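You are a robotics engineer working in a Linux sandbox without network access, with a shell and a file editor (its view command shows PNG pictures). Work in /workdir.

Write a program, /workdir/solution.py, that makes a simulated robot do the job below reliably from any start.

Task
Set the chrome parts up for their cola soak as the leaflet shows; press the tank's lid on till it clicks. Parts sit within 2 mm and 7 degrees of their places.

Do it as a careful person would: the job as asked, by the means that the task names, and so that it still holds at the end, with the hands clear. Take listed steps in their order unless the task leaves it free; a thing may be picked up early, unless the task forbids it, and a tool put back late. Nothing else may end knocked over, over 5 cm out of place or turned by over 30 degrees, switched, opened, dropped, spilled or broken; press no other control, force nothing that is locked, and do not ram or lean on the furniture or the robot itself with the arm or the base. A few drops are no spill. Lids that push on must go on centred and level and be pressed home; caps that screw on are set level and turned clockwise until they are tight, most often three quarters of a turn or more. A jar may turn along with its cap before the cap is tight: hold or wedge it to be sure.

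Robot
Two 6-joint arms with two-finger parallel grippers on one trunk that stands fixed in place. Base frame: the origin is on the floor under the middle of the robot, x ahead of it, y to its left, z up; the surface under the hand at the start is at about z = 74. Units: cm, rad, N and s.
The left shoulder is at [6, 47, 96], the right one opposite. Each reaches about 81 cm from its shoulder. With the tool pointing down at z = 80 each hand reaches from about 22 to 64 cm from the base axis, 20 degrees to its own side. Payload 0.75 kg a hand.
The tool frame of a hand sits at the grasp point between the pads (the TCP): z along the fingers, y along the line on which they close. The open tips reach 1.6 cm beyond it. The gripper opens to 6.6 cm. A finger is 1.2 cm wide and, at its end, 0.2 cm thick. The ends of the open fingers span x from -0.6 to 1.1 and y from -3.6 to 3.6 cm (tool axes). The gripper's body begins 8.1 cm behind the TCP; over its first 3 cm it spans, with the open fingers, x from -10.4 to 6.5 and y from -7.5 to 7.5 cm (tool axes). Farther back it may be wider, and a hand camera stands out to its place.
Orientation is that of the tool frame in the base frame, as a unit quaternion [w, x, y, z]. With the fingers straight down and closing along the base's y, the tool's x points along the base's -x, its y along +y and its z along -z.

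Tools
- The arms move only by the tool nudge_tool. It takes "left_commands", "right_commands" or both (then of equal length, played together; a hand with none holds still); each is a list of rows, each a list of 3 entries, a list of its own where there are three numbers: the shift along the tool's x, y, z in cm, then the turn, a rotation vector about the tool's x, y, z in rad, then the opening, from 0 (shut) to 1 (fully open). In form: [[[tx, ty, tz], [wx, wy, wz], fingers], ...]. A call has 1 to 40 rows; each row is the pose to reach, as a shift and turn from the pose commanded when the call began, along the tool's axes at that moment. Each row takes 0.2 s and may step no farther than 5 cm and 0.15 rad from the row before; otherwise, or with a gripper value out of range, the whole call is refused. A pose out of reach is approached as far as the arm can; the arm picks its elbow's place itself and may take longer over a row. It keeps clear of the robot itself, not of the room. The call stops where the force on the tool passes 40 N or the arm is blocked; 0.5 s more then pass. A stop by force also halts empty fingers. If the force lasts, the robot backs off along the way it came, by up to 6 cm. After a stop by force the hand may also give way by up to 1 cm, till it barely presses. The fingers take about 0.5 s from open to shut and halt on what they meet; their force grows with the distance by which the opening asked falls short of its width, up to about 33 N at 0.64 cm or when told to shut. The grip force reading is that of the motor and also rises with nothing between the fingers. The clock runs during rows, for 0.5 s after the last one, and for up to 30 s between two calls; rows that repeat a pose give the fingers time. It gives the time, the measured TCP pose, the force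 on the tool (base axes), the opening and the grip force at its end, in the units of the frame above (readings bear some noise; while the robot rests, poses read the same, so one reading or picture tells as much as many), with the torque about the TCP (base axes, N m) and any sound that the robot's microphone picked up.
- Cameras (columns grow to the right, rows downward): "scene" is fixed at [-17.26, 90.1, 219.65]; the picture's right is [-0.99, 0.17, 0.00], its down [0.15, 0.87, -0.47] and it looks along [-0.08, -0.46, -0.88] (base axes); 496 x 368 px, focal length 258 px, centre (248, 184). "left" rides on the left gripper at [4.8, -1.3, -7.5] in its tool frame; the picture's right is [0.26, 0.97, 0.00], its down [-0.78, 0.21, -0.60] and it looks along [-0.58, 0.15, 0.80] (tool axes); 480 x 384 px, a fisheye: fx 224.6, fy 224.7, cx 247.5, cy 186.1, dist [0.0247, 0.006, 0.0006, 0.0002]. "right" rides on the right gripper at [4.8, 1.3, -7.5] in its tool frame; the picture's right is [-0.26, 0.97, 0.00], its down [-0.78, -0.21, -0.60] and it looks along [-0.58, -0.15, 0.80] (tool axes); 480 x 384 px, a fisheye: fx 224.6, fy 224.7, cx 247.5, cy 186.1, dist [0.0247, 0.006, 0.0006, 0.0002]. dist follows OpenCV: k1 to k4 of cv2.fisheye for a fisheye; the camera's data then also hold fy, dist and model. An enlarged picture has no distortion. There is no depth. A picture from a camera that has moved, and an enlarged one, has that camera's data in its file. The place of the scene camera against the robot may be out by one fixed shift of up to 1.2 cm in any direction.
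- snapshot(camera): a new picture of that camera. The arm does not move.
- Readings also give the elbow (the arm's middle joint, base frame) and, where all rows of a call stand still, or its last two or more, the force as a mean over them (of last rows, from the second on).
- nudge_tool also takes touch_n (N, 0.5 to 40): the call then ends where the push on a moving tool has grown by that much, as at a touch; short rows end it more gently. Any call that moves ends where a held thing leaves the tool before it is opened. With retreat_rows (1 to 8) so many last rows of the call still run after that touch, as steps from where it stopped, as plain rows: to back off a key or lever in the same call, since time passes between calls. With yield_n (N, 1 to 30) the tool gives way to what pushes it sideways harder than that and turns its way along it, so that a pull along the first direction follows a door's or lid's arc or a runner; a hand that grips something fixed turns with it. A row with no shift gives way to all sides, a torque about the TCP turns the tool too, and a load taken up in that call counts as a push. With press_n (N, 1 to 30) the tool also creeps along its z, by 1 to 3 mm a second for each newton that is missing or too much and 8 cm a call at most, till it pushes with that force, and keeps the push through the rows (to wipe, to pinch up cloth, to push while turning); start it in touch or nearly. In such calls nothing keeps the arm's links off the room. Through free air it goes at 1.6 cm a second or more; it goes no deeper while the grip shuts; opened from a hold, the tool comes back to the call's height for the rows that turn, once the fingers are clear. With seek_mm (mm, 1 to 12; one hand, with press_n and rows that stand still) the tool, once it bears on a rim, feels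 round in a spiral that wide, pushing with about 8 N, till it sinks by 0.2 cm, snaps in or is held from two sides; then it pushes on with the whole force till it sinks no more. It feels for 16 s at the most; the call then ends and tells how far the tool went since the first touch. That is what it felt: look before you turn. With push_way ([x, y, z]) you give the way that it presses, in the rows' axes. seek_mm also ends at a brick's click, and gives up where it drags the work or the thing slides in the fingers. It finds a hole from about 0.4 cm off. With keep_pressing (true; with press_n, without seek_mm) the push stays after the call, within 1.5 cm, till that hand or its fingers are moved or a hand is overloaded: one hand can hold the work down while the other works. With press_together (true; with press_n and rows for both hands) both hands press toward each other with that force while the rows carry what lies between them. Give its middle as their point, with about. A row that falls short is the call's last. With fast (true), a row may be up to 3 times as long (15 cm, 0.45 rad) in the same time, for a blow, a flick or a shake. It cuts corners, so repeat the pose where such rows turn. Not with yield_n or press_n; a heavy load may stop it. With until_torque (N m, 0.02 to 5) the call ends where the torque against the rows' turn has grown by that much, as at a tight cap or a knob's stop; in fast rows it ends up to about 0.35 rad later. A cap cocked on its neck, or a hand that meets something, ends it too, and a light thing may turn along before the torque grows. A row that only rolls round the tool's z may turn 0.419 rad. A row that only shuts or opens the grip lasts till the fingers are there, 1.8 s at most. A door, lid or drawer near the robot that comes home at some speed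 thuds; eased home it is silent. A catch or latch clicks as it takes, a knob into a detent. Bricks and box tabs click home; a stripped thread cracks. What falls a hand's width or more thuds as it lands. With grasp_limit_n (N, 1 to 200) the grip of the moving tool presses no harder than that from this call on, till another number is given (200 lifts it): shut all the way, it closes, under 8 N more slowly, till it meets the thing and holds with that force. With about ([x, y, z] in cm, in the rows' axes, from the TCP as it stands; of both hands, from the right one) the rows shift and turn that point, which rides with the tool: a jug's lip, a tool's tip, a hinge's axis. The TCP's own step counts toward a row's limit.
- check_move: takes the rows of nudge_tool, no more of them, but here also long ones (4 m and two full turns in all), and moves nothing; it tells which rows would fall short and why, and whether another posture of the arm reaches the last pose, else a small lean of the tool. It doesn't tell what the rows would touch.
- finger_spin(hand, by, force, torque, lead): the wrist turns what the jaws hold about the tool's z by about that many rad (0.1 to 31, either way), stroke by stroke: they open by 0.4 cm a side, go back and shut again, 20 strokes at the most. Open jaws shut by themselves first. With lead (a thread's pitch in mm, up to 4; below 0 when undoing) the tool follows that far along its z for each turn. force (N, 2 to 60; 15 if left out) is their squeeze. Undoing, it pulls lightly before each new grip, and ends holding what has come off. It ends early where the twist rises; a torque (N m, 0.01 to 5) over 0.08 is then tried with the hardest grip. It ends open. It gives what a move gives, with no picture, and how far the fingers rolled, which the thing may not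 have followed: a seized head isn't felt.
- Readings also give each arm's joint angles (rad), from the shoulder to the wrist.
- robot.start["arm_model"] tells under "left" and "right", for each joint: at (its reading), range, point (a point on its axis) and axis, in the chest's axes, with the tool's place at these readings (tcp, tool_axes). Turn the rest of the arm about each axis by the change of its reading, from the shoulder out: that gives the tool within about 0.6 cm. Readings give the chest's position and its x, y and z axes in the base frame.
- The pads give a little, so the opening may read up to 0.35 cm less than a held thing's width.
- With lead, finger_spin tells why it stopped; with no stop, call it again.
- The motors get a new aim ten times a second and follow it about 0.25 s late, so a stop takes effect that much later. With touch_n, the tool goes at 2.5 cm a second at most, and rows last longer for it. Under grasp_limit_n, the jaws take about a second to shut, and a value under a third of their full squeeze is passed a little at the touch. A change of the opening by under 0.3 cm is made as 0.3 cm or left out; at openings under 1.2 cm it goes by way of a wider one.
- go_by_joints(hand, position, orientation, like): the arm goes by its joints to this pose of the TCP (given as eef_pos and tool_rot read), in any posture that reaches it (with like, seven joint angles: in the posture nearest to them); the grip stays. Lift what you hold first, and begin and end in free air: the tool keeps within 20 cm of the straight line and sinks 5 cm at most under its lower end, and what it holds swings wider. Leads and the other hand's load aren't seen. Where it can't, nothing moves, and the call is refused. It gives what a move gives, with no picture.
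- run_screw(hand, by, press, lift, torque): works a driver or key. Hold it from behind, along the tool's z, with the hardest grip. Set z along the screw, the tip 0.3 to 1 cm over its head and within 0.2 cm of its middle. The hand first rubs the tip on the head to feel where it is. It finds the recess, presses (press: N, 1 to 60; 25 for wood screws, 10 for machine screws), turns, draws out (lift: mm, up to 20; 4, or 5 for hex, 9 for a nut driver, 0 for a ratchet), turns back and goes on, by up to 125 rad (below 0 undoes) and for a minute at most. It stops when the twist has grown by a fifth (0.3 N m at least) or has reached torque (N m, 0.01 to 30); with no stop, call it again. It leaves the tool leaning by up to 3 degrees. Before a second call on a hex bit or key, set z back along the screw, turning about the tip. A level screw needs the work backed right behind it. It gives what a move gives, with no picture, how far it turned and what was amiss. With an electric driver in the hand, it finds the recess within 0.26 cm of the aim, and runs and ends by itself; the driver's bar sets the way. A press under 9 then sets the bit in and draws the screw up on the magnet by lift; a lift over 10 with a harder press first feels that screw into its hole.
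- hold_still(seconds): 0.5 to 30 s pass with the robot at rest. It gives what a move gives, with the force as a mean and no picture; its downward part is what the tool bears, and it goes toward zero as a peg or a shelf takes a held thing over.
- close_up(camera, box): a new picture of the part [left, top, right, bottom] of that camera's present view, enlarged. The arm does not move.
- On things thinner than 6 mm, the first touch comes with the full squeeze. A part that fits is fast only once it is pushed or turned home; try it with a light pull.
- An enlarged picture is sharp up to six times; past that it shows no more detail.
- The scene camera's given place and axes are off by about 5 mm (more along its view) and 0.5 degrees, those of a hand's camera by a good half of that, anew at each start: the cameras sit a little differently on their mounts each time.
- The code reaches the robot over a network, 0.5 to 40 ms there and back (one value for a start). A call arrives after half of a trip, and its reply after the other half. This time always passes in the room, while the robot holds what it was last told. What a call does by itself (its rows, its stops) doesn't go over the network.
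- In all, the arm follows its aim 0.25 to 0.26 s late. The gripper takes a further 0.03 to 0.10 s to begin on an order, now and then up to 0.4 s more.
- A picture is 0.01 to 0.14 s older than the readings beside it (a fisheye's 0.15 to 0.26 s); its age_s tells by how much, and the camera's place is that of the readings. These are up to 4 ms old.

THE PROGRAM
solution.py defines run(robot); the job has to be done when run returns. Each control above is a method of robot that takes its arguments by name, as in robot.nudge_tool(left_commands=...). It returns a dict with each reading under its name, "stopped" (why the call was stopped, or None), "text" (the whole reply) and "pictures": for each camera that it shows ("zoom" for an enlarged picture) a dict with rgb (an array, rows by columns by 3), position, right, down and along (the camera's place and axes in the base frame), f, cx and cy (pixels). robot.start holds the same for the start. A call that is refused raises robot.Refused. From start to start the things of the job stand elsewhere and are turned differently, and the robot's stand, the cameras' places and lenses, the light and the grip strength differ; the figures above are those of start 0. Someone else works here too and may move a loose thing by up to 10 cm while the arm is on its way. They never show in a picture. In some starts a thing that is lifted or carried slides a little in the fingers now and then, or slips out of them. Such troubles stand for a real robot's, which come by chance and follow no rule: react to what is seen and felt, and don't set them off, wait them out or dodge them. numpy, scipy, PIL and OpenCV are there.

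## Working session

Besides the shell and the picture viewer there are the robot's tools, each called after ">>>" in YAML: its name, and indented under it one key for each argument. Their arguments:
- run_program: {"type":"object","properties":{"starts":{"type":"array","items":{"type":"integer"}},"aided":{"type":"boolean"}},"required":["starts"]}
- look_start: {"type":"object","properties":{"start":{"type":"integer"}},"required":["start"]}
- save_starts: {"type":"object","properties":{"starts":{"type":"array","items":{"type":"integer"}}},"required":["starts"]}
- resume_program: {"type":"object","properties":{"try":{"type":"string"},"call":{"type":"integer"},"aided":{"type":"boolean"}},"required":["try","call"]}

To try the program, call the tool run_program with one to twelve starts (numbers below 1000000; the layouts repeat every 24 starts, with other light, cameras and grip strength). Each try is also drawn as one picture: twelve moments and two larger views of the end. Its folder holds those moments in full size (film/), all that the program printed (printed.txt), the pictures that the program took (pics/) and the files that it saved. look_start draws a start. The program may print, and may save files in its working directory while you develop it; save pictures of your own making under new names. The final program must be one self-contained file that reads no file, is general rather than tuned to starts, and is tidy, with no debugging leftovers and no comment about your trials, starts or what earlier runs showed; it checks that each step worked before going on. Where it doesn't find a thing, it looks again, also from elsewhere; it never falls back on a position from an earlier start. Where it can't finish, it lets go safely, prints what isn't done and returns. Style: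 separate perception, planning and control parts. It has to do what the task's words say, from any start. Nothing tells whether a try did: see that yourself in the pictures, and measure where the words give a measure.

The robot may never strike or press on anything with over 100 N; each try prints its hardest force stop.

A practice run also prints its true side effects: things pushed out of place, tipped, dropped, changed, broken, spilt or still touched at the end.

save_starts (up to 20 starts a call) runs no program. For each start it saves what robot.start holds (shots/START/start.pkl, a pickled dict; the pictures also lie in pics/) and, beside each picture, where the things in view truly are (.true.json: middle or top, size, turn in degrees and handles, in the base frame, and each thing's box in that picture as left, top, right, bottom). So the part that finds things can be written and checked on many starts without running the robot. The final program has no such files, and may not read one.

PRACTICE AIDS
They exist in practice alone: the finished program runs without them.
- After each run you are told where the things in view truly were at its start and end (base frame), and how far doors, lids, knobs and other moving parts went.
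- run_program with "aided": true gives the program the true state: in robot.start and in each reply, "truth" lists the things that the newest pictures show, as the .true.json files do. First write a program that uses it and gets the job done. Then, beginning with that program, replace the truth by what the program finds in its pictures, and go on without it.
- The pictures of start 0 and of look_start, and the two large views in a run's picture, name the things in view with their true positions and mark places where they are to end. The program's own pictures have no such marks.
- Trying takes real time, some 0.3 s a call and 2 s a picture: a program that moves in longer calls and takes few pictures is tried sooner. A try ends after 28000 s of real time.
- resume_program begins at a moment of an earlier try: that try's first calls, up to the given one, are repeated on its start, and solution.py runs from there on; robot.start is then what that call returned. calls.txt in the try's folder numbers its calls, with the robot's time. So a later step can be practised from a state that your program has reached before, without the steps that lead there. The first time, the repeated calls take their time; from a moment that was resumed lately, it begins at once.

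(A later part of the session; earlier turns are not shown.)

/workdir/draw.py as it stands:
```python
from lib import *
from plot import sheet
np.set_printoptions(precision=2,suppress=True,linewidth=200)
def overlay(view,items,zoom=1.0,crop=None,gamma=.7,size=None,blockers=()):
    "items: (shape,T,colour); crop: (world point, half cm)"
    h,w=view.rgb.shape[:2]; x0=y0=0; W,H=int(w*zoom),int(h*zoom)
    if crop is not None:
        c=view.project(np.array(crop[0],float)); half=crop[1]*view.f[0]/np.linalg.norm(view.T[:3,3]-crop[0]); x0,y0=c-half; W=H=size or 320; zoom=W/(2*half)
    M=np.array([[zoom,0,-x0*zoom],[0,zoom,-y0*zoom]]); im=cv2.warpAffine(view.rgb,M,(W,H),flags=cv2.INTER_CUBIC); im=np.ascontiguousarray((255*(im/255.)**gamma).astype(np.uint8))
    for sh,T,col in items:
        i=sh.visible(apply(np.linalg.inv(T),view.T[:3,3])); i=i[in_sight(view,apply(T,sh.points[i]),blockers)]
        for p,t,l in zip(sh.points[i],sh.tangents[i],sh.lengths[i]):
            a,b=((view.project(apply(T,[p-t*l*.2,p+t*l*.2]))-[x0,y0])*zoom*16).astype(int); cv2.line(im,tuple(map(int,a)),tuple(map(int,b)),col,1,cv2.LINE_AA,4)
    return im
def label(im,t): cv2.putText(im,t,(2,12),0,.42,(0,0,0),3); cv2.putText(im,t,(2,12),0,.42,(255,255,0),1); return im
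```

View /workdir/runs/046_start57/film.png

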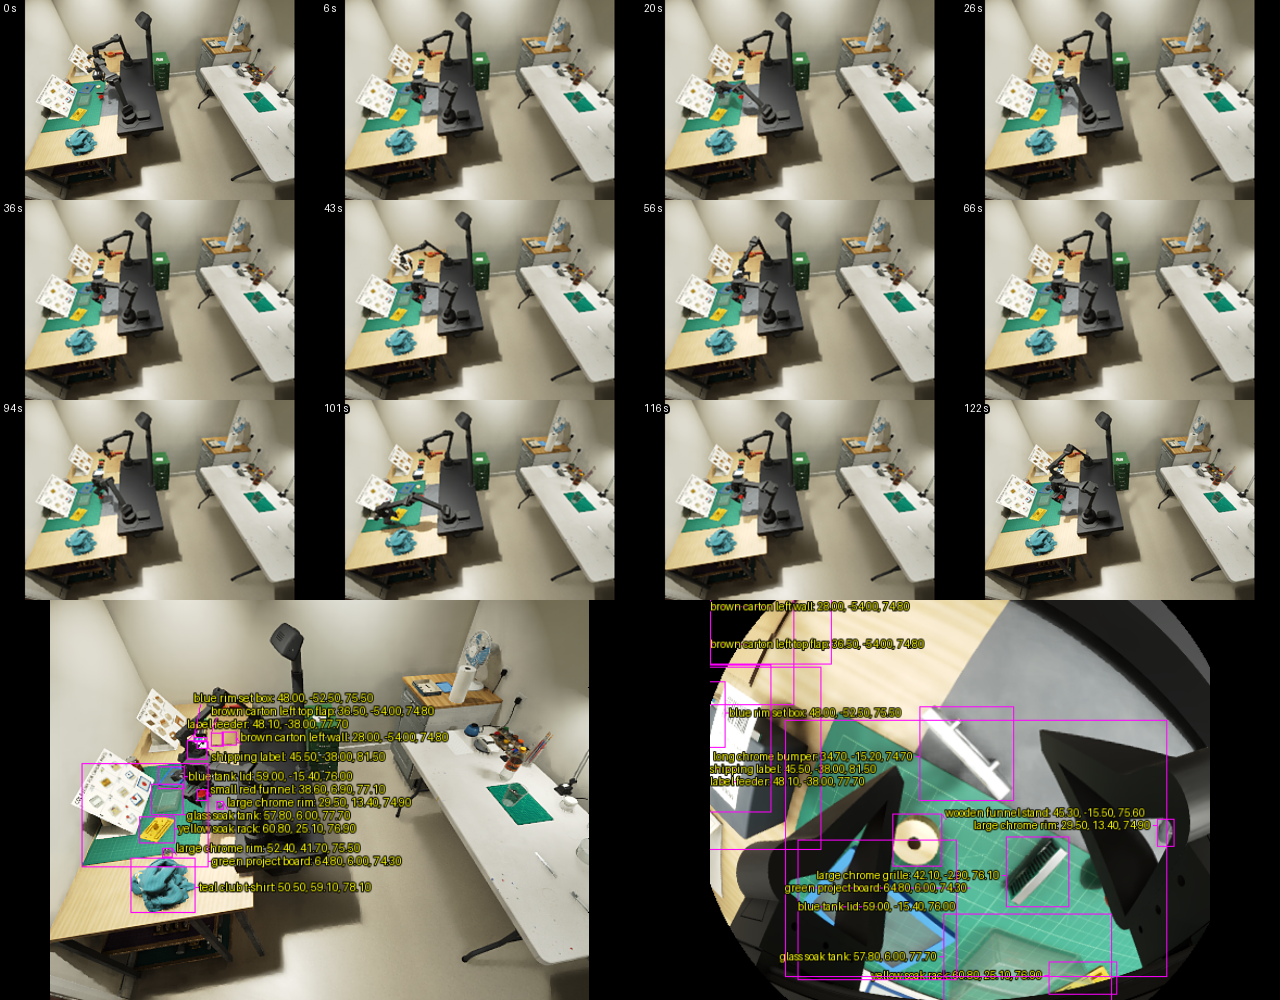

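```bash
cd /workdir && cat runs/046_start57/calls.txt | tr '\n' ';' | cut -c1-1500; echo; dmesg 2>&1 | tail -5; free -m; cat /sys/fs/cgroup/memory.events 2>/dev/null; cat /sys/fs/cgroup/memory.peak /sys/fs/cgroup/memory.max 2>/dev/null; cat replay.py; cat dev.py | head -120
```

```text
1 3.1 s nudge_tool;2 5.9 s nudge_tool;3 8.6 s nudge_tool;4 9.6 s hold_still;5 9.6 s snapshot;6 13.0 s nudge_tool;7 14.0 s hold_still;8 14.0 s snapshot;9 16.0 s nudge_tool;10 17.0 s hold_still;11 17.0 s snapshot;12 19.5 s nudge_tool;13 20.6 s hold_still;14 20.6 s snapshot;15 23.1 s nudge_tool;16 24.1 s hold_still;17 24.1 s snapshot;18 26.1 s nudge_tool;19 27.1 s hold_still;20 27.1 s snapshot;21 29.3 s nudge_tool;22 30.3 s hold_still;23 30.3 s snapshot;24 36.2 s nudge_tool;25 39.0 s nudge_tool;26 40.0 s hold_still;27 40.0 s snapshot;28 43.3 s nudge_tool;29 44.4 s hold_still;30 44.4 s snapshot;31 46.3 s nudge_tool;32 47.3 s hold_still;33 47.4 s snapshot;34 49.9 s nudge_tool;35 50.9 s hold_still;36 50.9 s snapshot;37 53.3 s nudge_tool;38 54.3 s hold_still;39 54.3 s snapshot;40 56.2 s nudge_tool;41 57.2 s hold_still;42 57.3 s snapshot;43 59.4 s nudge_tool;44 60.4 s hold_still;45 60.4 s snapshot;46 66.4 s nudge_tool;47 94.3 s nudge_tool;48 95.2 s nudge_tool;49 96.2 s hold_still;50 96.3 s snapshot;51 96.3 s close_up;52 96.4 s close_up;53 101.0 s nudge_tool;54 101.9 s nudge_tool;55 102.9 s hold_still;56 103.0 s snapshot;57 103.0 s close_up;58 103.0 s close_up;59 108.3 s nudge_tool;60 109.2 s nudge_tool;61 110.2 s hold_still;62 110.2 s snapshot;63 110.3 s close_up;64 111.3 s nudge_tool;65 116.5 s nudge_tool;66 120.0 s nudge_tool;67 121.0 s nudge_tool;68 122.0 s hold_still;69 122.0 s snapshot;70 122.0 s close_up;

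bash: line 403: dmesg: command not found
               total        used        free      shared  buff/cache   available
Mem:            3984         417        2703          13        1127        3567
Swap:              0           0           0
from draw import *
import pickle,glob,re,time,lib
from layouts import things
class End(Exception): pass
Arm.heard=""
class Replay:
    class Refused(Exception): pass
    def __init__(s,d):
        s.d=d; D=pickle.load(open(d+'/rec.pkl','rb')); s.rec=D['rec']; s.start=D['start']; s.i=0
        s.files=sorted(glob.glob(d+'/pics/*.png')); s.files=[f for f in s.files if not f.split('/')[-1].startswith('000')]
        s.off=0; s.files.sort(key=lambda f:int(f.split('/')[-1].split('_')[0])); s.pic={}; k=0
        for i,(n,_,r) in enumerate(s.rec):
            if r and r.get('pictures'): s.pic[i]=s.files[k] if k<len(s.files) else None; k+=1
    def reply(s,i):
        r=dict(s.rec[i][2])
        if i in s.pic: r['pictures']={c:dict(p,rgb=np.ascontiguousarray(cv2.imread(s.pic[i])[...,::-1])) for c,p in r['pictures'].items()}
        return r
    def __getattr__(s,n):
        def f(**k):
            while s.i<len(s.rec) and s.rec[s.i][0]!=n: s.i+=1
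            if s.i>=len(s.rec): raise End
            s.i+=1
            if s.rec[s.i-1][2] is None: raise s.Refused()
            return s.reply(s.i-1)
        return f
def first_survey(d):
    R=Replay(d); arms=[Arm(R,x) for x in('left','right')]; shots={a:[] for a in arms}; seen=[]
    for i,(n,k,r) in enumerate(R.rec):
        if n=='snapshot':
            a=arms[k['camera']=='right']
            if len(seen)==14 or (seen and seen[-1]=='right' and a.side=='left'): break
            a.read(R.rec[i-1][2]); shots[a].append(Shot(R.reply(i)['pictures'][a.side],a.q,a.opening)); seen.append(a.side)
    origin,views=calibrate(arms,shots); B=Board(views,origin); [B.mute(v) for v in views]
    tr=[t for t in things(int(re.search(r'start(\d+)',d)[1])%24) if 'size' in t]; yc=[t for t in tr if t['name'].endswith('tank')][0]['centre'][1]
    return arms,B,views,tr,wrap(origin-[39.8,yc],10)
def load_ck(d,n):
    "the job at a checkpoint, with a Replay as its robot"
    R=Replay(d); names=dict(vars(lib),robot=R)
    class U(pickle.Unpickler):
        def persistent_load(s,k): return names[k] if isinstance(k,str) else names[k[0]][k[1]]
    _,_,job=U(open(f'{d}/ck{n}.pkl','rb')).load(); R.i=n; return job,R
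def fmt(d): return '(%.1f %.1f %.1f mm; %.1f %.1f %.1f deg)'%tuple(np.asarray(d)*np.r_[10,10,10,57.3,57.3,57.3])
def views_of(job,R,a,b):
    "yields (call,arm,view) for each snapshot"
    for i in range(a,b):
        n,k,r=R.rec[i]
        if r and 'left_joint angles' in r and n not in('snapshot','close_up'):
            for x in job.arms: x.read(r)
        if n=='snapshot':
            arm=job.arms[k['camera']=='right']; shot=Shot(R.reply(i)['pictures'][arm.side],arm.q,arm.opening); c=arm.cal.camera(arm.q); ok=anchor(arm.cal,shot,job.room.board.origin); v=shot.view(arm.cal); job.room.board.mute(v); v.ok=ok; v.fix=difference(v.T,c); yield i+1,arm,v
# ---- dev instrumentation
import pickle,time
np.set_printoptions(precision=2,suppress=True,linewidth=200)
LOG=open('log.txt','w'); REC=[]; CROPS=[]
_print=print
def log(*a): _print(f'[{len(REC)}]',*a,file=LOG,flush=True)
def fmt(d): return '(%.1f %.1f %.1f mm; %.1f %.1f %.1f deg)'%tuple(np.asarray(d)*np.r_[10,10,10,57.3,57.3,57.3])
class Rec:
    def __init__(s,r): s.r=r; s.start=r.start; s.Refused=r.Refused; s.truth=r.start.get('truth')
    def __getattr__(s,n):
        def f(**k):
            try: rep=getattr(s.r,n)(**k)
            except s.r.Refused as e: log('REFUSED',n,str(e)[:200]); REC.append((n,k,None)); raise
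            REC.append((n,k,{a:(b if a!='pictures' else {c:{x:y for x,y in p.items() if x!='rgb'} for c,p in b.items()}) for a,b in rep.items()}))
            if rep.get('truth'): s.truth=rep['truth']
            if rep.get('stopped'): log('STOP',n,rep['stopped'])
            for l in rep['text'].split('\n'):
                if any(w in l for w in('sound','heard','click','thud','short')): log('TEXT',l[:200])
            return rep
        return f
def overlay_(view,sh,T,blockers,text,size=300):
    uv=view.project(apply(T,sh.corners)); c=(uv.max(0)+uv.min(0))/2; half=min(np.ptp(uv,axis=0).max()*.6+4,260); z=size/(2*half); o=c-half
    im=cv2.warpAffine(view.rgb,np.array([[z,0,-o[0]*z],[0,z,-o[1]*z]]),(size,size),flags=cv2.INTER_LINEAR); im=np.ascontiguousarray((255*(im/255.)**.7).astype(np.uint8))
    i=sh.visible(apply(inv(T),view.T[:3,3])); i=i[in_sight(view,apply(T,sh.points[i]),blockers)]
    for p in (view.project(apply(T,sh.points[i]))-o)*z: cv2.circle(im,(int(p[0]+.5),int(p[1]+.5)),0,(255,0,255),-1)
    cv2.putText(im,text,(2,12),0,.42,(0,0,0),3); cv2.putText(im,text,(2,12),0,.42,(255,255,0),1); return im
_fit=fit_shape; _efit=Eyes.fit; CUR=[None]
def fit_shape(shape,guess,views,spread,blockers=(),starts=4):
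    f=_fit(shape,guess,views,spread,blockers,starts)
    if CUR[0]:
        t=f'{CUR[0]} q{f.quality:.2f}'; log('fit',t,fmt(difference(f.T,guess))); CROPS.append(overlay_(views[-1],shape,f.T,blockers,f'{len(REC)} {t}'))
    return f
def efit(self,views,thing,*a,**k):
    CUR[0]=thing.kind.name+(' held' if isinstance(thing.carrier,Arm) else '')
    try: return _efit(self,views,thing,*a,**k)
    finally: CUR[0]=None
Eyes.fit=efit
_anchor=anchor
def anchor(cal,shot,origin):
    b=cal.camera(shot.q); ok=_anchor(cal,shot,origin)
    if tuple(origin)!=(0,0): log('anchor',ok,fmt(difference(cal.camera(shot.q),b)))
    return ok
def traced(cls,n,show=lambda *a:''):
    g=getattr(cls,n)
    def f(self,*a,**k):
        log(n,*[getattr(getattr(x,'kind',0),'name',None) or getattr(x,'side',None) or ('%s %s %.1f tilt %.0f'%(x.arm.side,x.thing.kind.name,x.cost,180-tilt_of(x.poses[0]@x.grip.T)/DEG) if isinstance(x,Plan) else '') for x in a]); r=g(self,*a,**k); t=show(self,a,r)
        if t: log(' ->',n,t)
        return r
    setattr(cls,n,f)
for n in('pick','move','put_away','hand_over','drag','insert','close_lid','release'): traced(Hands,n)
for n in('take_stock','bring_tank','check_load','centre_rack','make_room','rescue'): traced(Job,n)
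_settle=Arm.settle
def settle(self,T,*a):
    n=len(REC); r=_settle(self,T,*a); log('settle',len(REC)-n,'%.2f'%r,fmt(difference(self.T,T))); return r
Arm.settle=settle
def finish(robot):
    pickle.dump(dict(rec=REC,start=robot.start),open('rec.pkl','wb'))
    for k in range(0,len(CROPS),24):
        c=CROPS[k:k+24]; c=c+[0*c[0]]*(-len(c)%6); cv2.imwrite(f'fits{k//24}.jpg',np.vstack([np.hstack(c[i:i+6]) for i in range(0,len(c),6)])[...,::-1])
_sink=Arm.sink
def sink(self,T,*a,**k):
    self.trace=T; r=_sink(self,T,*a,**k); self.trace=None; log('sunk %.2f'%(self.T[2,3]-T[2,3]),' | '.join(TR)); TR.clear(); return r
Arm.sink=sink; Arm.trace=None; TR=[]
_step=Arm.step
def step(self,goal,way,push=None):
    r=_step(self,goal,way,push)
    if self.trace is None and push is not None and way.any(): log('pushed',fmt(difference(self.T,self.cal.tool(goal))),'at',self.T[:3,3],self.force)
    if self.trace is not None: TR.append('%.1f %.1f %.1f'%tuple(10*difference(self.T,self.trace)[:3])+(' p%.1f F%.0f'%(push,self.force[2]) if push else ''))
    return r
Arm.step=step
import io,base64,zlib
def _named(): return {('SEATS',i):s for i,s in enumerate(SEATS)}|{'STAND_SEAT':STAND_SEAT}|{k:v for k,v in globals().items() if isinstance(v,(Kind,Shape)) or (isinstance(v,type) and v.__module__==Kind.__module__)}
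def checkpoint(state,robot):
    ids={id(v):k for k,v in _named().items()}; ids[id(robot)]='robot'
    class P(pickle.Pickler):
        def persistent_id(s,o): return ids.get(id(o))
    b=io.BytesIO(); P(b).dump((len(REC),{k:v for k,v in robot.start.items()},state)); open(f'ck{len(REC)}.pkl','wb').write(b.getvalue()); log('CHECKPOINT')
def restore(robot):
    names=_named()|{'robot':robot}
    class U(pickle.Unpickler):
        def persistent_load(s,k): return names[k]
    n,start,state=U(io.BytesIO(zlib.decompress(base64.b64decode(CK)))).load(); robot.start=start; REC.extend([('',{},None)]*n)
    S={s.name:s for s in SEATS+[STAND_SEAT]}
    for a in state.arms: a.__dict__.setdefault('heard','')
    state.__dict__.setdefault('bias',np.zeros(3)); state.__dict__.setdefault('rescues',0); state.room.__dict__.setdefault('heap',Thing(None,np.eye(4)))
    for t in state.room.things:
        t.seat=t.seat and S[t.seat.name]; t.__dict__.setdefault('detours',0); t.__dict__.setdefault('quality',0); t.__dict__.setdefault('seatings',int(bool(t.seat))); t.__dict__.setdefault('gripped',t.local)
    if getattr(state,'held',0): state.held=(*state.held[:2],S[state.held[2].name])
    return state
_ph=Hands.press_home
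def press_home(self,arm,lid):
    arm.trace=self.room.one(tank_kind).T@pose((0,0,LID_SEAT))@inv(lid.local); arm.trace=pose(arm.T[:3,3]-lid.T[:3,3]+apply(self.room.one(tank_kind).T,(0,0,LID_SEAT)))
    try: return _ph(self,arm,lid)
    finally: arm.trace=None; log('pressed',' | '.join(TR)); TR.clear()
Hands.press_home=press_home
FITS=[]
_fit2=fit_shape
def fit_shape(shape,guess,views,spread,blockers=(),starts=4):
    f=_fit2(shape,guess,views,spread,blockers,starts)
    if CUR[0]:
        nm={id(v):k for k,v in globals().items() if isinstance(v,Shape)}; v=views[0]
        FITS.append(dict(n=len(REC),name=CUR[0],guess=guess,spread=spread,T=f.T,q=f.quality,cam=v.T,zoom=v.dist is None,blockers=[(nm[id(s)],T,m) for s,T,m in list(blockers)+v.blockers]))
    return f
_finish=finish
def finish(robot):
    pickle.dump(FITS,open('fits.pkl','wb')); _finish(robot)
```

```bash
cd /workdir && cat src/75_eyes.py src/35_fit.py
```

```text
# ======================================================================================
# Perception on the robot: looking at the room and at single things
# ======================================================================================

SURVEY_SPOTS = np.array([(42, 36), (57, 34), (57, 19), (54, 4), (44, 15), (34, 4), (34, 22)])
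SURVEY_HEIGHT = 98.0
WINDOW_HAZE = 2.0  # by how much the lid's window weakens the edges behind it
SURE = dict(yellow=0.2, blue=0.33, red=0.28, wood=0.2, glass=0.33, grey=0.13)  # the least quality of a true fit


class Eyes:
    """Takes pictures with the hands' cameras and keeps the things' poses up to date."""

    def __init__(self, robot, arms, room):
        self.robot, self.arms, self.room = robot, arms, room
        self.rounds = 0

    def shoot(self, arm):
        arm.read(self.robot.hold_still(seconds=0.5))
        return Shot(self.robot.snapshot(camera=arm.side)['pictures'][arm.side], arm.q, arm.opening)

    def view(self, arm):
        shot = self.shoot(arm)
        anchor(arm.cal, shot, self.room.board.origin)
        view = shot.view(arm.cal)
        view.camera = arm.side
        view.blockers += [(*part, 0.15) for other in self.arms if other is not arm
                          for part in hand_parts(other.T, other.opening)]
        self.room.board.mute(view)
        return view

    def enlarged(self, view, thing):
        """A closer picture of a thing, if it is small in the view that a camera has now."""
        uv = view.project(apply(thing.T, thing.kind.shape.corners))
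        size = view.rgb.shape[1::-1]
        half = int(np.ptp(uv, axis=0).max() / 2) + 18
        if half > 130:
            return view
        x, y = np.clip((uv.max(0) + uv.min(0)) / 2, half, np.subtract(size, half)).astype(int).tolist()
        reply = self.robot.close_up(camera=view.camera, box=[x - half, y - half, x + half, y + half])
        closer = View(reply['pictures']['zoom'], view.T)
        closer.blockers = view.blockers
        self.room.board.mute(closer)
        return closer

    def tour(self, arm, take):
        """Takes a picture from each of the spots over one arm's half of the table; each round has other spots."""
        shift = 2.5 * min(self.rounds, 1) * np.array([np.cos(2.4 * self.rounds), np.sin(2.4 * self.rounds)])
        pictures = []
        for x, y in SURVEY_SPOTS + shift:
            for _, tool in lookouts(arm, (x, y * arm.sign, SURVEY_HEIGHT))[:1]:
                arm.swing(tool)
                pictures.append(take(arm))
        arm.park()
        return pictures

    def survey(self):
        """Views of the whole work area. The first ones also calibrate the arms and show the board."""
        for arm in self.arms:
            arm.park()
        self.rounds += 1
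        if self.room.board:
            return [view for arm in self.arms for view in self.tour(arm, self.view)]
        origin, views = calibrate(self.arms, {arm: self.tour(arm, self.shoot) for arm in self.arms})
        self.room.board = Board(views, origin)
        for view in views:
            self.room.board.mute(view)
        return views

    def recheck(self, views):
        """Forgets the things that the views do not show where they were. A loaded tank is sought by its load."""
        room = self.room
        for thing in [thing for thing in room.things if thing.loose and not thing.carrier]:
            marks = [part for part in room.load(thing) if part.kind in (rack_kind, lid_kind)]
            if marks:
                mark = max(marks, key=lambda part: part.T[2, 3])
                poses = relocated(views, room.board, mark).T @ mark.kind.turns @ inv(mark.local)
                thing.T = levelled(min(poses, key=lambda T: abs(wrap(yaw_of(T) - yaw_of(thing.T)))), BOARD_Z)
            elif fit_in_survey(views, room.board, thing.kind, thing.T).quality < 0.2:
                room.forget(thing)

    def fit(self, views, thing, *spreads):
        """Fits a thing in views, leaving out what other things hide of it. A wider spread has to fit better."""
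        blockers = blockers_among([other for other in self.room.things if other is not thing])
        shape, trust = thing.kind.shape, 0.93
        if thing.carrier in self.arms:
            shape, trust = (HELD_BUMPER, 0.88) if thing.kind is bumper_kind else (shape, 0.96)
        fits = [fit_shape(shape, thing.T, views, spread, blockers) for spread in spreads]
        return max(fits, key=lambda fit: fit.quality * trust ** fits.index(fit))

    def update(self, views, thing, *spreads):
        fit = self.fit(views, thing, *spreads)
        if fit.quality < SURE[thing.kind.colour]:
            raise Trouble(f'the {thing.kind.name} does not show where it should be', thing)
        thing.T, thing.quality = fit.T, fit.quality

    def standing(self, view, thing, *shifts):
        """Sharpens the pose of a thing that stands on the ground or on its host, within about these shifts."""
        board, upright = self.room.board, tilt_of(thing.T) < 0.5
        turns = [45 * shift / thing.kind.body.radius if thing.kind.period or not upright else 0.01 for shift in shifts]
        if thing.seat:
            thing.local = levelled(thing.local, thing.seat.local[2, 3])
        elif upright and not thing.carrier and not board.astride(thing.kind.body, thing.T):
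            thing.T = levelled(thing.T, board.ground(*thing.T[:2, 3]))
        spreads = [spread_of(np.eye(3), (shift, shift, 0.04), (0.4, 0.4, turn)) if thing.carrier
                   else ground_spread(board, thing.kind, thing.T, shift, turn) for shift, turn in zip(shifts, turns)]
        self.update([self.enlarged(view, thing)], thing, *spreads)
        if not upright and not thing.carrier:
            thing.T = board.surfaced(thing.kind.body, thing.T)

    def dragged(self, view, thing, pivot):
        """Finds a thing that may have swung round the spot by which it was dragged."""
        start, fits = thing.T, []
        for angle in range(-36, 37, 4):
            thing.T = pose(pivot, rot_z(angle * DEG)) @ pose(-pivot) @ start
            fits.append(self.fit([view], thing, ground_spread(self.room.board, thing.kind, thing.T, 0.3, 2)))
        thing.T = max(fits, key=lambda fit: fit.quality).T
        self.standing(view, thing, 0.25)

    def face_of(self, views, rim):
        """A rim has the same outline either way up; its spokes tell which it is."""
        if abs(rim.T[2, 2]) > 0.8 and any(shows_spokes(view, rim.T) for view in views) != (rim.T[2, 2] > 0):
            rim.T = rim.T @ pose(2 * RIM.middle, UPSIDE_DOWN)

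    def contents(self, views, closer):
        """Measures the tank, the rack and its parts in views from two sides, which tell their heights as well."""
        tank, rack = self.room.one(tank_kind), self.room.one(rack_kind)
        self.update(views, tank, spread_of(np.eye(3), (0.2, 0.2, 0.04), (0.4, 0.4, 1)))
        self.update(closer, rack, spread_of(np.eye(3), (0.2, 0.2, 0.08), (0.6, 0.6, 1.2)))
        for part in self.room.load(rack):
            turns = (0.7, 3, 1) if part.kind in SLOTTED else (4, 4, 0.01)
            part.local = part.nearest_seat()[1]
            self.update(closer, part, spread_of(rack.T[:3, :3], (0.1, 0.1, 0.05), np.minimum(turns, 1)),
                        spread_of(rack.T[:3, :3], (0.2, 0.15, 0.4), turns))
            if chrome_share(closer, part.kind.shape, part.T) < 0.65:
                raise Trouble(f'the {part.kind.name} is not on the rack', part)
            if part.kind is rim_kind:
                self.face_of(closer, part)

    def through_lid(self, view):
        """Sharpens the tank's pose by the rack, seen through the lid's window. The lid may have drawn it along."""
        tank, rack, lid = (self.room.one(kind) for kind in (tank_kind, rack_kind, lid_kind))
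        closer, fits = self.enlarged(view, rack), []
        closer.features = WINDOW_HAZE * edge_features(closer)
        for tank.T in (tank.T, shifted(tank.T, (lid.T - tank.T)[:3, 3] * [1, 1, 0])):
            fits.append(self.fit([closer], rack, spread_of(np.eye(3), (0.15, 0.15, 0.03), (0.3, 0.3, 1))))
        fit = max(fits, key=lambda fit: fit.quality)
        tank.T = fit.T @ inv(rack.local)
        if fit.quality < SURE['yellow']:
            raise Trouble('the tank does not show where it should be')

    def held(self, view, thing):
        """Measures how a thing sits in the fingers: as it was gripped, or slid along their faces."""
        tool, closer = thing.carrier.T, [self.enlarged(view, thing)]
        slide = difference(thing.local, thing.gripped) * [1, 0, 1, 0, 1, 0]
        thing.local = thing.gripped
        spreads = [spread_of(tool[:3, :3], (shift, 0.03, shift), (1, turn, 1.2), apply(tool, PINCH) - thing.T[:3, 3])
                   for shift, turn in ((0.12, 1.5), (0.35, 1.5), (0.35, 8))]
        unmoved = self.fit(closer, thing, spreads[0])
        thing.local = moved(thing.gripped, slide)
        self.update(closer, thing, *spreads)
        if unmoved.quality * 0.96 > thing.quality:
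            thing.T = unmoved.T

    def offered(self, view, thing):
        """Measures where a thing is that the other hand holds out."""
        self.update([self.enlarged(view, thing)], thing, spread_of(np.eye(3), 0.2, 1.5, thing.middle - thing.T[:3, 3]))


# ======================================================================================
# Perception: fitting a shape to the edges in pictures
# ======================================================================================

def edge_features(view):
    """Brightness and two colour differences on a log scale, slightly blurred."""
    if view.features is None:
        r, g, b = np.moveaxis(np.log(view.rgb.astype(np.float32) + 14), 2, 0)
        view.features = cv2.GaussianBlur(np.dstack([(r + g + b) * 0.3, r - g, (b - g) * 0.7]), (0, 0), 0.8)
    return view.features


def sample(image, uv):
    uv = uv.astype(np.float32)
    flat = uv.reshape(len(uv), -1, 2)
    values = cv2.remap(image, flat[..., 0], flat[..., 1], cv2.INTER_LINEAR, borderMode=cv2.BORDER_REPLICATE)
    return values.reshape(uv.shape[:-1] + image.shape[2:])


def in_sight(view, points, blockers=()):
    """Which world points are in the picture and behind neither the fingers nor the blockers."""
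    local = apply(inv(view.T), points)
    uv = view.pixels(local)
    seen = ((uv > 3) & (uv < np.array(view.rgb.shape[1::-1]) - 4)).all(1) & (unit(local)[:, 2] > 0.5)
    for shape, T, margin in view.blockers + list(blockers):
        back = inv(T)
        seen[seen] = ~shape.hides(apply(back, points[seen]), apply(back, view.T[:3, 3]), margin)
    return seen


class Edges:
    """The picture edges that lie near a shape's visible edge points, as distances in cm across them."""

    PEAKS = 5

    def __init__(self, shape, T, views, spread, blockers):
        parts = [self._gather(shape, T, view, spread, blockers) for view in views]
        parts = [part for part in parts if part is not None]
        if not parts:
            raise Trouble('out of sight')
        self.J, self.offsets, self.strengths, lengths, self.grain = map(np.concatenate, zip(*parts))
        self.weights = lengths / 1.5

    def _gather(self, shape, T, view, spread, blockers):
        index = shape.visible(apply(inv(T), view.T[:3, 3]))
        index = index[in_sight(view, apply(T, shape.points[index]), blockers)]
        if len(index) < 5:
            return None
        points, tangents = apply(T, shape.points[index]), shape.tangents[index] @ T[:3, :3].T
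        across = np.cross(tangents, unit(points - view.T[:3, 3]))
        shortening = np.linalg.norm(across, axis=1)
        across = unit(across)
        J = np.hstack([across, np.cross(points - T[:3, 3], across)])
        uv = view.project(points)
        along = unit(view.project(points + 0.01 * tangents) - uv)
        normal = along[:, ::-1] * [1, -1]
        scale = ((view.project(points + 0.01 * across) - uv) * normal).sum(1) / 0.01
        normal, scale = normal * np.sign(scale)[:, None], abs(scale) + 1e-3
        reach = 2.8 * np.sqrt(((J @ spread) ** 2).sum(1)) * scale + 0.1 * scale + 2.5
        steps = np.arange(-np.ceil(min(reach.max(), 70)) - 2, np.ceil(min(reach.max(), 70)) + 2.1, 0.5)
        sideways = np.array([-1, 0, 1])[:, None] * np.clip(0.1 * scale, 1.2, 4)[:, None, None]
        spots = uv[:, None, None] + steps[:, None, None] * normal[:, None, None] + (sideways * along[:, None])[:, None]
        strips = sample(edge_features(view), spots)
        profile = strips.mean(2)
        rise = np.linalg.norm(profile[:, 4:] - profile[:, :-4], axis=2)
        slant = np.linalg.norm(strips[:, 2:-2, 2] - strips[:, 2:-2, 0], axis=2)
        before, here, after = rise[:, :-2], rise[:, 1:-1], rise[:, 2:]
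        where = steps[3:-3] + 0.25 * (before - after) / np.minimum(before - 2 * here + after, -1e-6)
        clean = np.maximum(here - 0.4 * slant[:, 1:-1], 0) * sample(view.heed, spots[:, 3:-3, 1])
        peak = (here > before) & (here >= after) & (abs(steps[3:-3]) < reach[:, None])
        strength = peak * clean ** 2 / (clean ** 2 + shape.contrast ** 2)
        best = np.argsort(-strength * np.exp(-(steps[3:-3] / reach[:, None]) ** 2), 1)[:, :self.PEAKS]
        return (J, np.take_along_axis(where, best, 1) / scale[:, None], np.take_along_axis(strength, best, 1),
                shape.lengths[index] * shortening, np.hypot(0.025, 0.45 / scale))

    def support(self, steps, blur):
        """For each step of the pose: how well each picture edge lies on its edge point."""
        miss = self.offsets - (steps @ self.J.T)[..., None]
        return self.strengths * np.exp(-0.5 * miss ** 2 / (self.grain ** 2 + blur ** 2)[:, None])

    def score(self, steps, blur):
        return self.support(steps, blur).max(-1) @ self.weights

    def climb(self, z, spread, pull, blurs):
        """Improves a step, spread @ z, against a unit normal prior on z about pull."""
        A = self.J @ spread
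        for blur in blurs:
            share = self.support(spread @ z, blur)
            share /= share.sum(1, keepdims=True) + 0.25
            weight = self.weights / (self.grain ** 2 + blur ** 2)
            info = A.T @ (A * (weight * share.sum(1))[:, None]) + np.eye(len(z))
            z = np.linalg.solve(info, A.T @ (weight * (share * self.offsets).sum(1)) + pull)
        return z


def spread_of(R, shifts, turns, about=(0, 0, 0)):
    """A pose's uncertainty as columns of steps: along and about the axes R, turning about an offset point."""
    S = np.kron(np.eye(2), R) * np.r_[np.broadcast_to(shifts, 3), np.broadcast_to(turns, 3) * DEG]
    S[:3] -= np.cross(S[3:].T, about).T
    return S


class Fit:
    """A fitted pose, and the share of its visible edges that the pictures confirm."""

    def __init__(self, T, quality):
        self.T, self.quality = T, quality


def fit_shape(shape, guess, views, spread, blockers=(), starts=4):
    """The pose near the guess at which the shape's edges lie best on those of the pictures."""
    rng = np.random.default_rng(0)
    edges = Edges(shape, guess, views, spread, blockers)
    size = np.sqrt(((edges.J @ spread) ** 2).sum(1).mean())
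    tries = np.vstack([np.zeros(6), rng.normal(size=(400, 6)) * rng.uniform(0.5, 1.4, (400, 1))])
    scores = np.concatenate([edges.score(part @ spread.T, 0.25 * size) for part in np.array_split(tries, 8)])
    blurs = size * np.array([0.3, 0.25, 0.2, 0.15, 0.12, 0.09, 0.06, 0.04])
    climbed = [edges.climb(z, spread, np.zeros(6), blurs) for z in tries[np.r_[0, np.argsort(-scores)[:4 * starts]]]]
    climbed.sort(key=lambda z: 0.25 * z @ z - edges.score(spread @ z, 0.02))
    distinct = []
    for z in climbed:
        if len(distinct) < starts and all(abs(edges.J @ spread @ (z - other)).max() > 0.08 for other in distinct):
            distinct.append(z)
    results = []
    for z in distinct:
        for blurs in ((0.08, 0.06, 0.05, 0.04, 0.03), (0.03, 0.02, 0.01, 0, 0)):
            edges = Edges(shape, moved(guess, spread @ z), views, spread * 0.02 / size, blockers)
            change = edges.climb(np.zeros(6), spread, -z, blurs)
            z = z + change
        quality = edges.score(spread @ change, 0.02) / edges.weights.sum()
        fit = Fit(moved(guess, spread @ z), quality)
        results.append((quality - 0.25 * z @ z / max(edges.weights.sum(), 8), fit))
    return max(results, key=lambda result: result[0])[1]
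```

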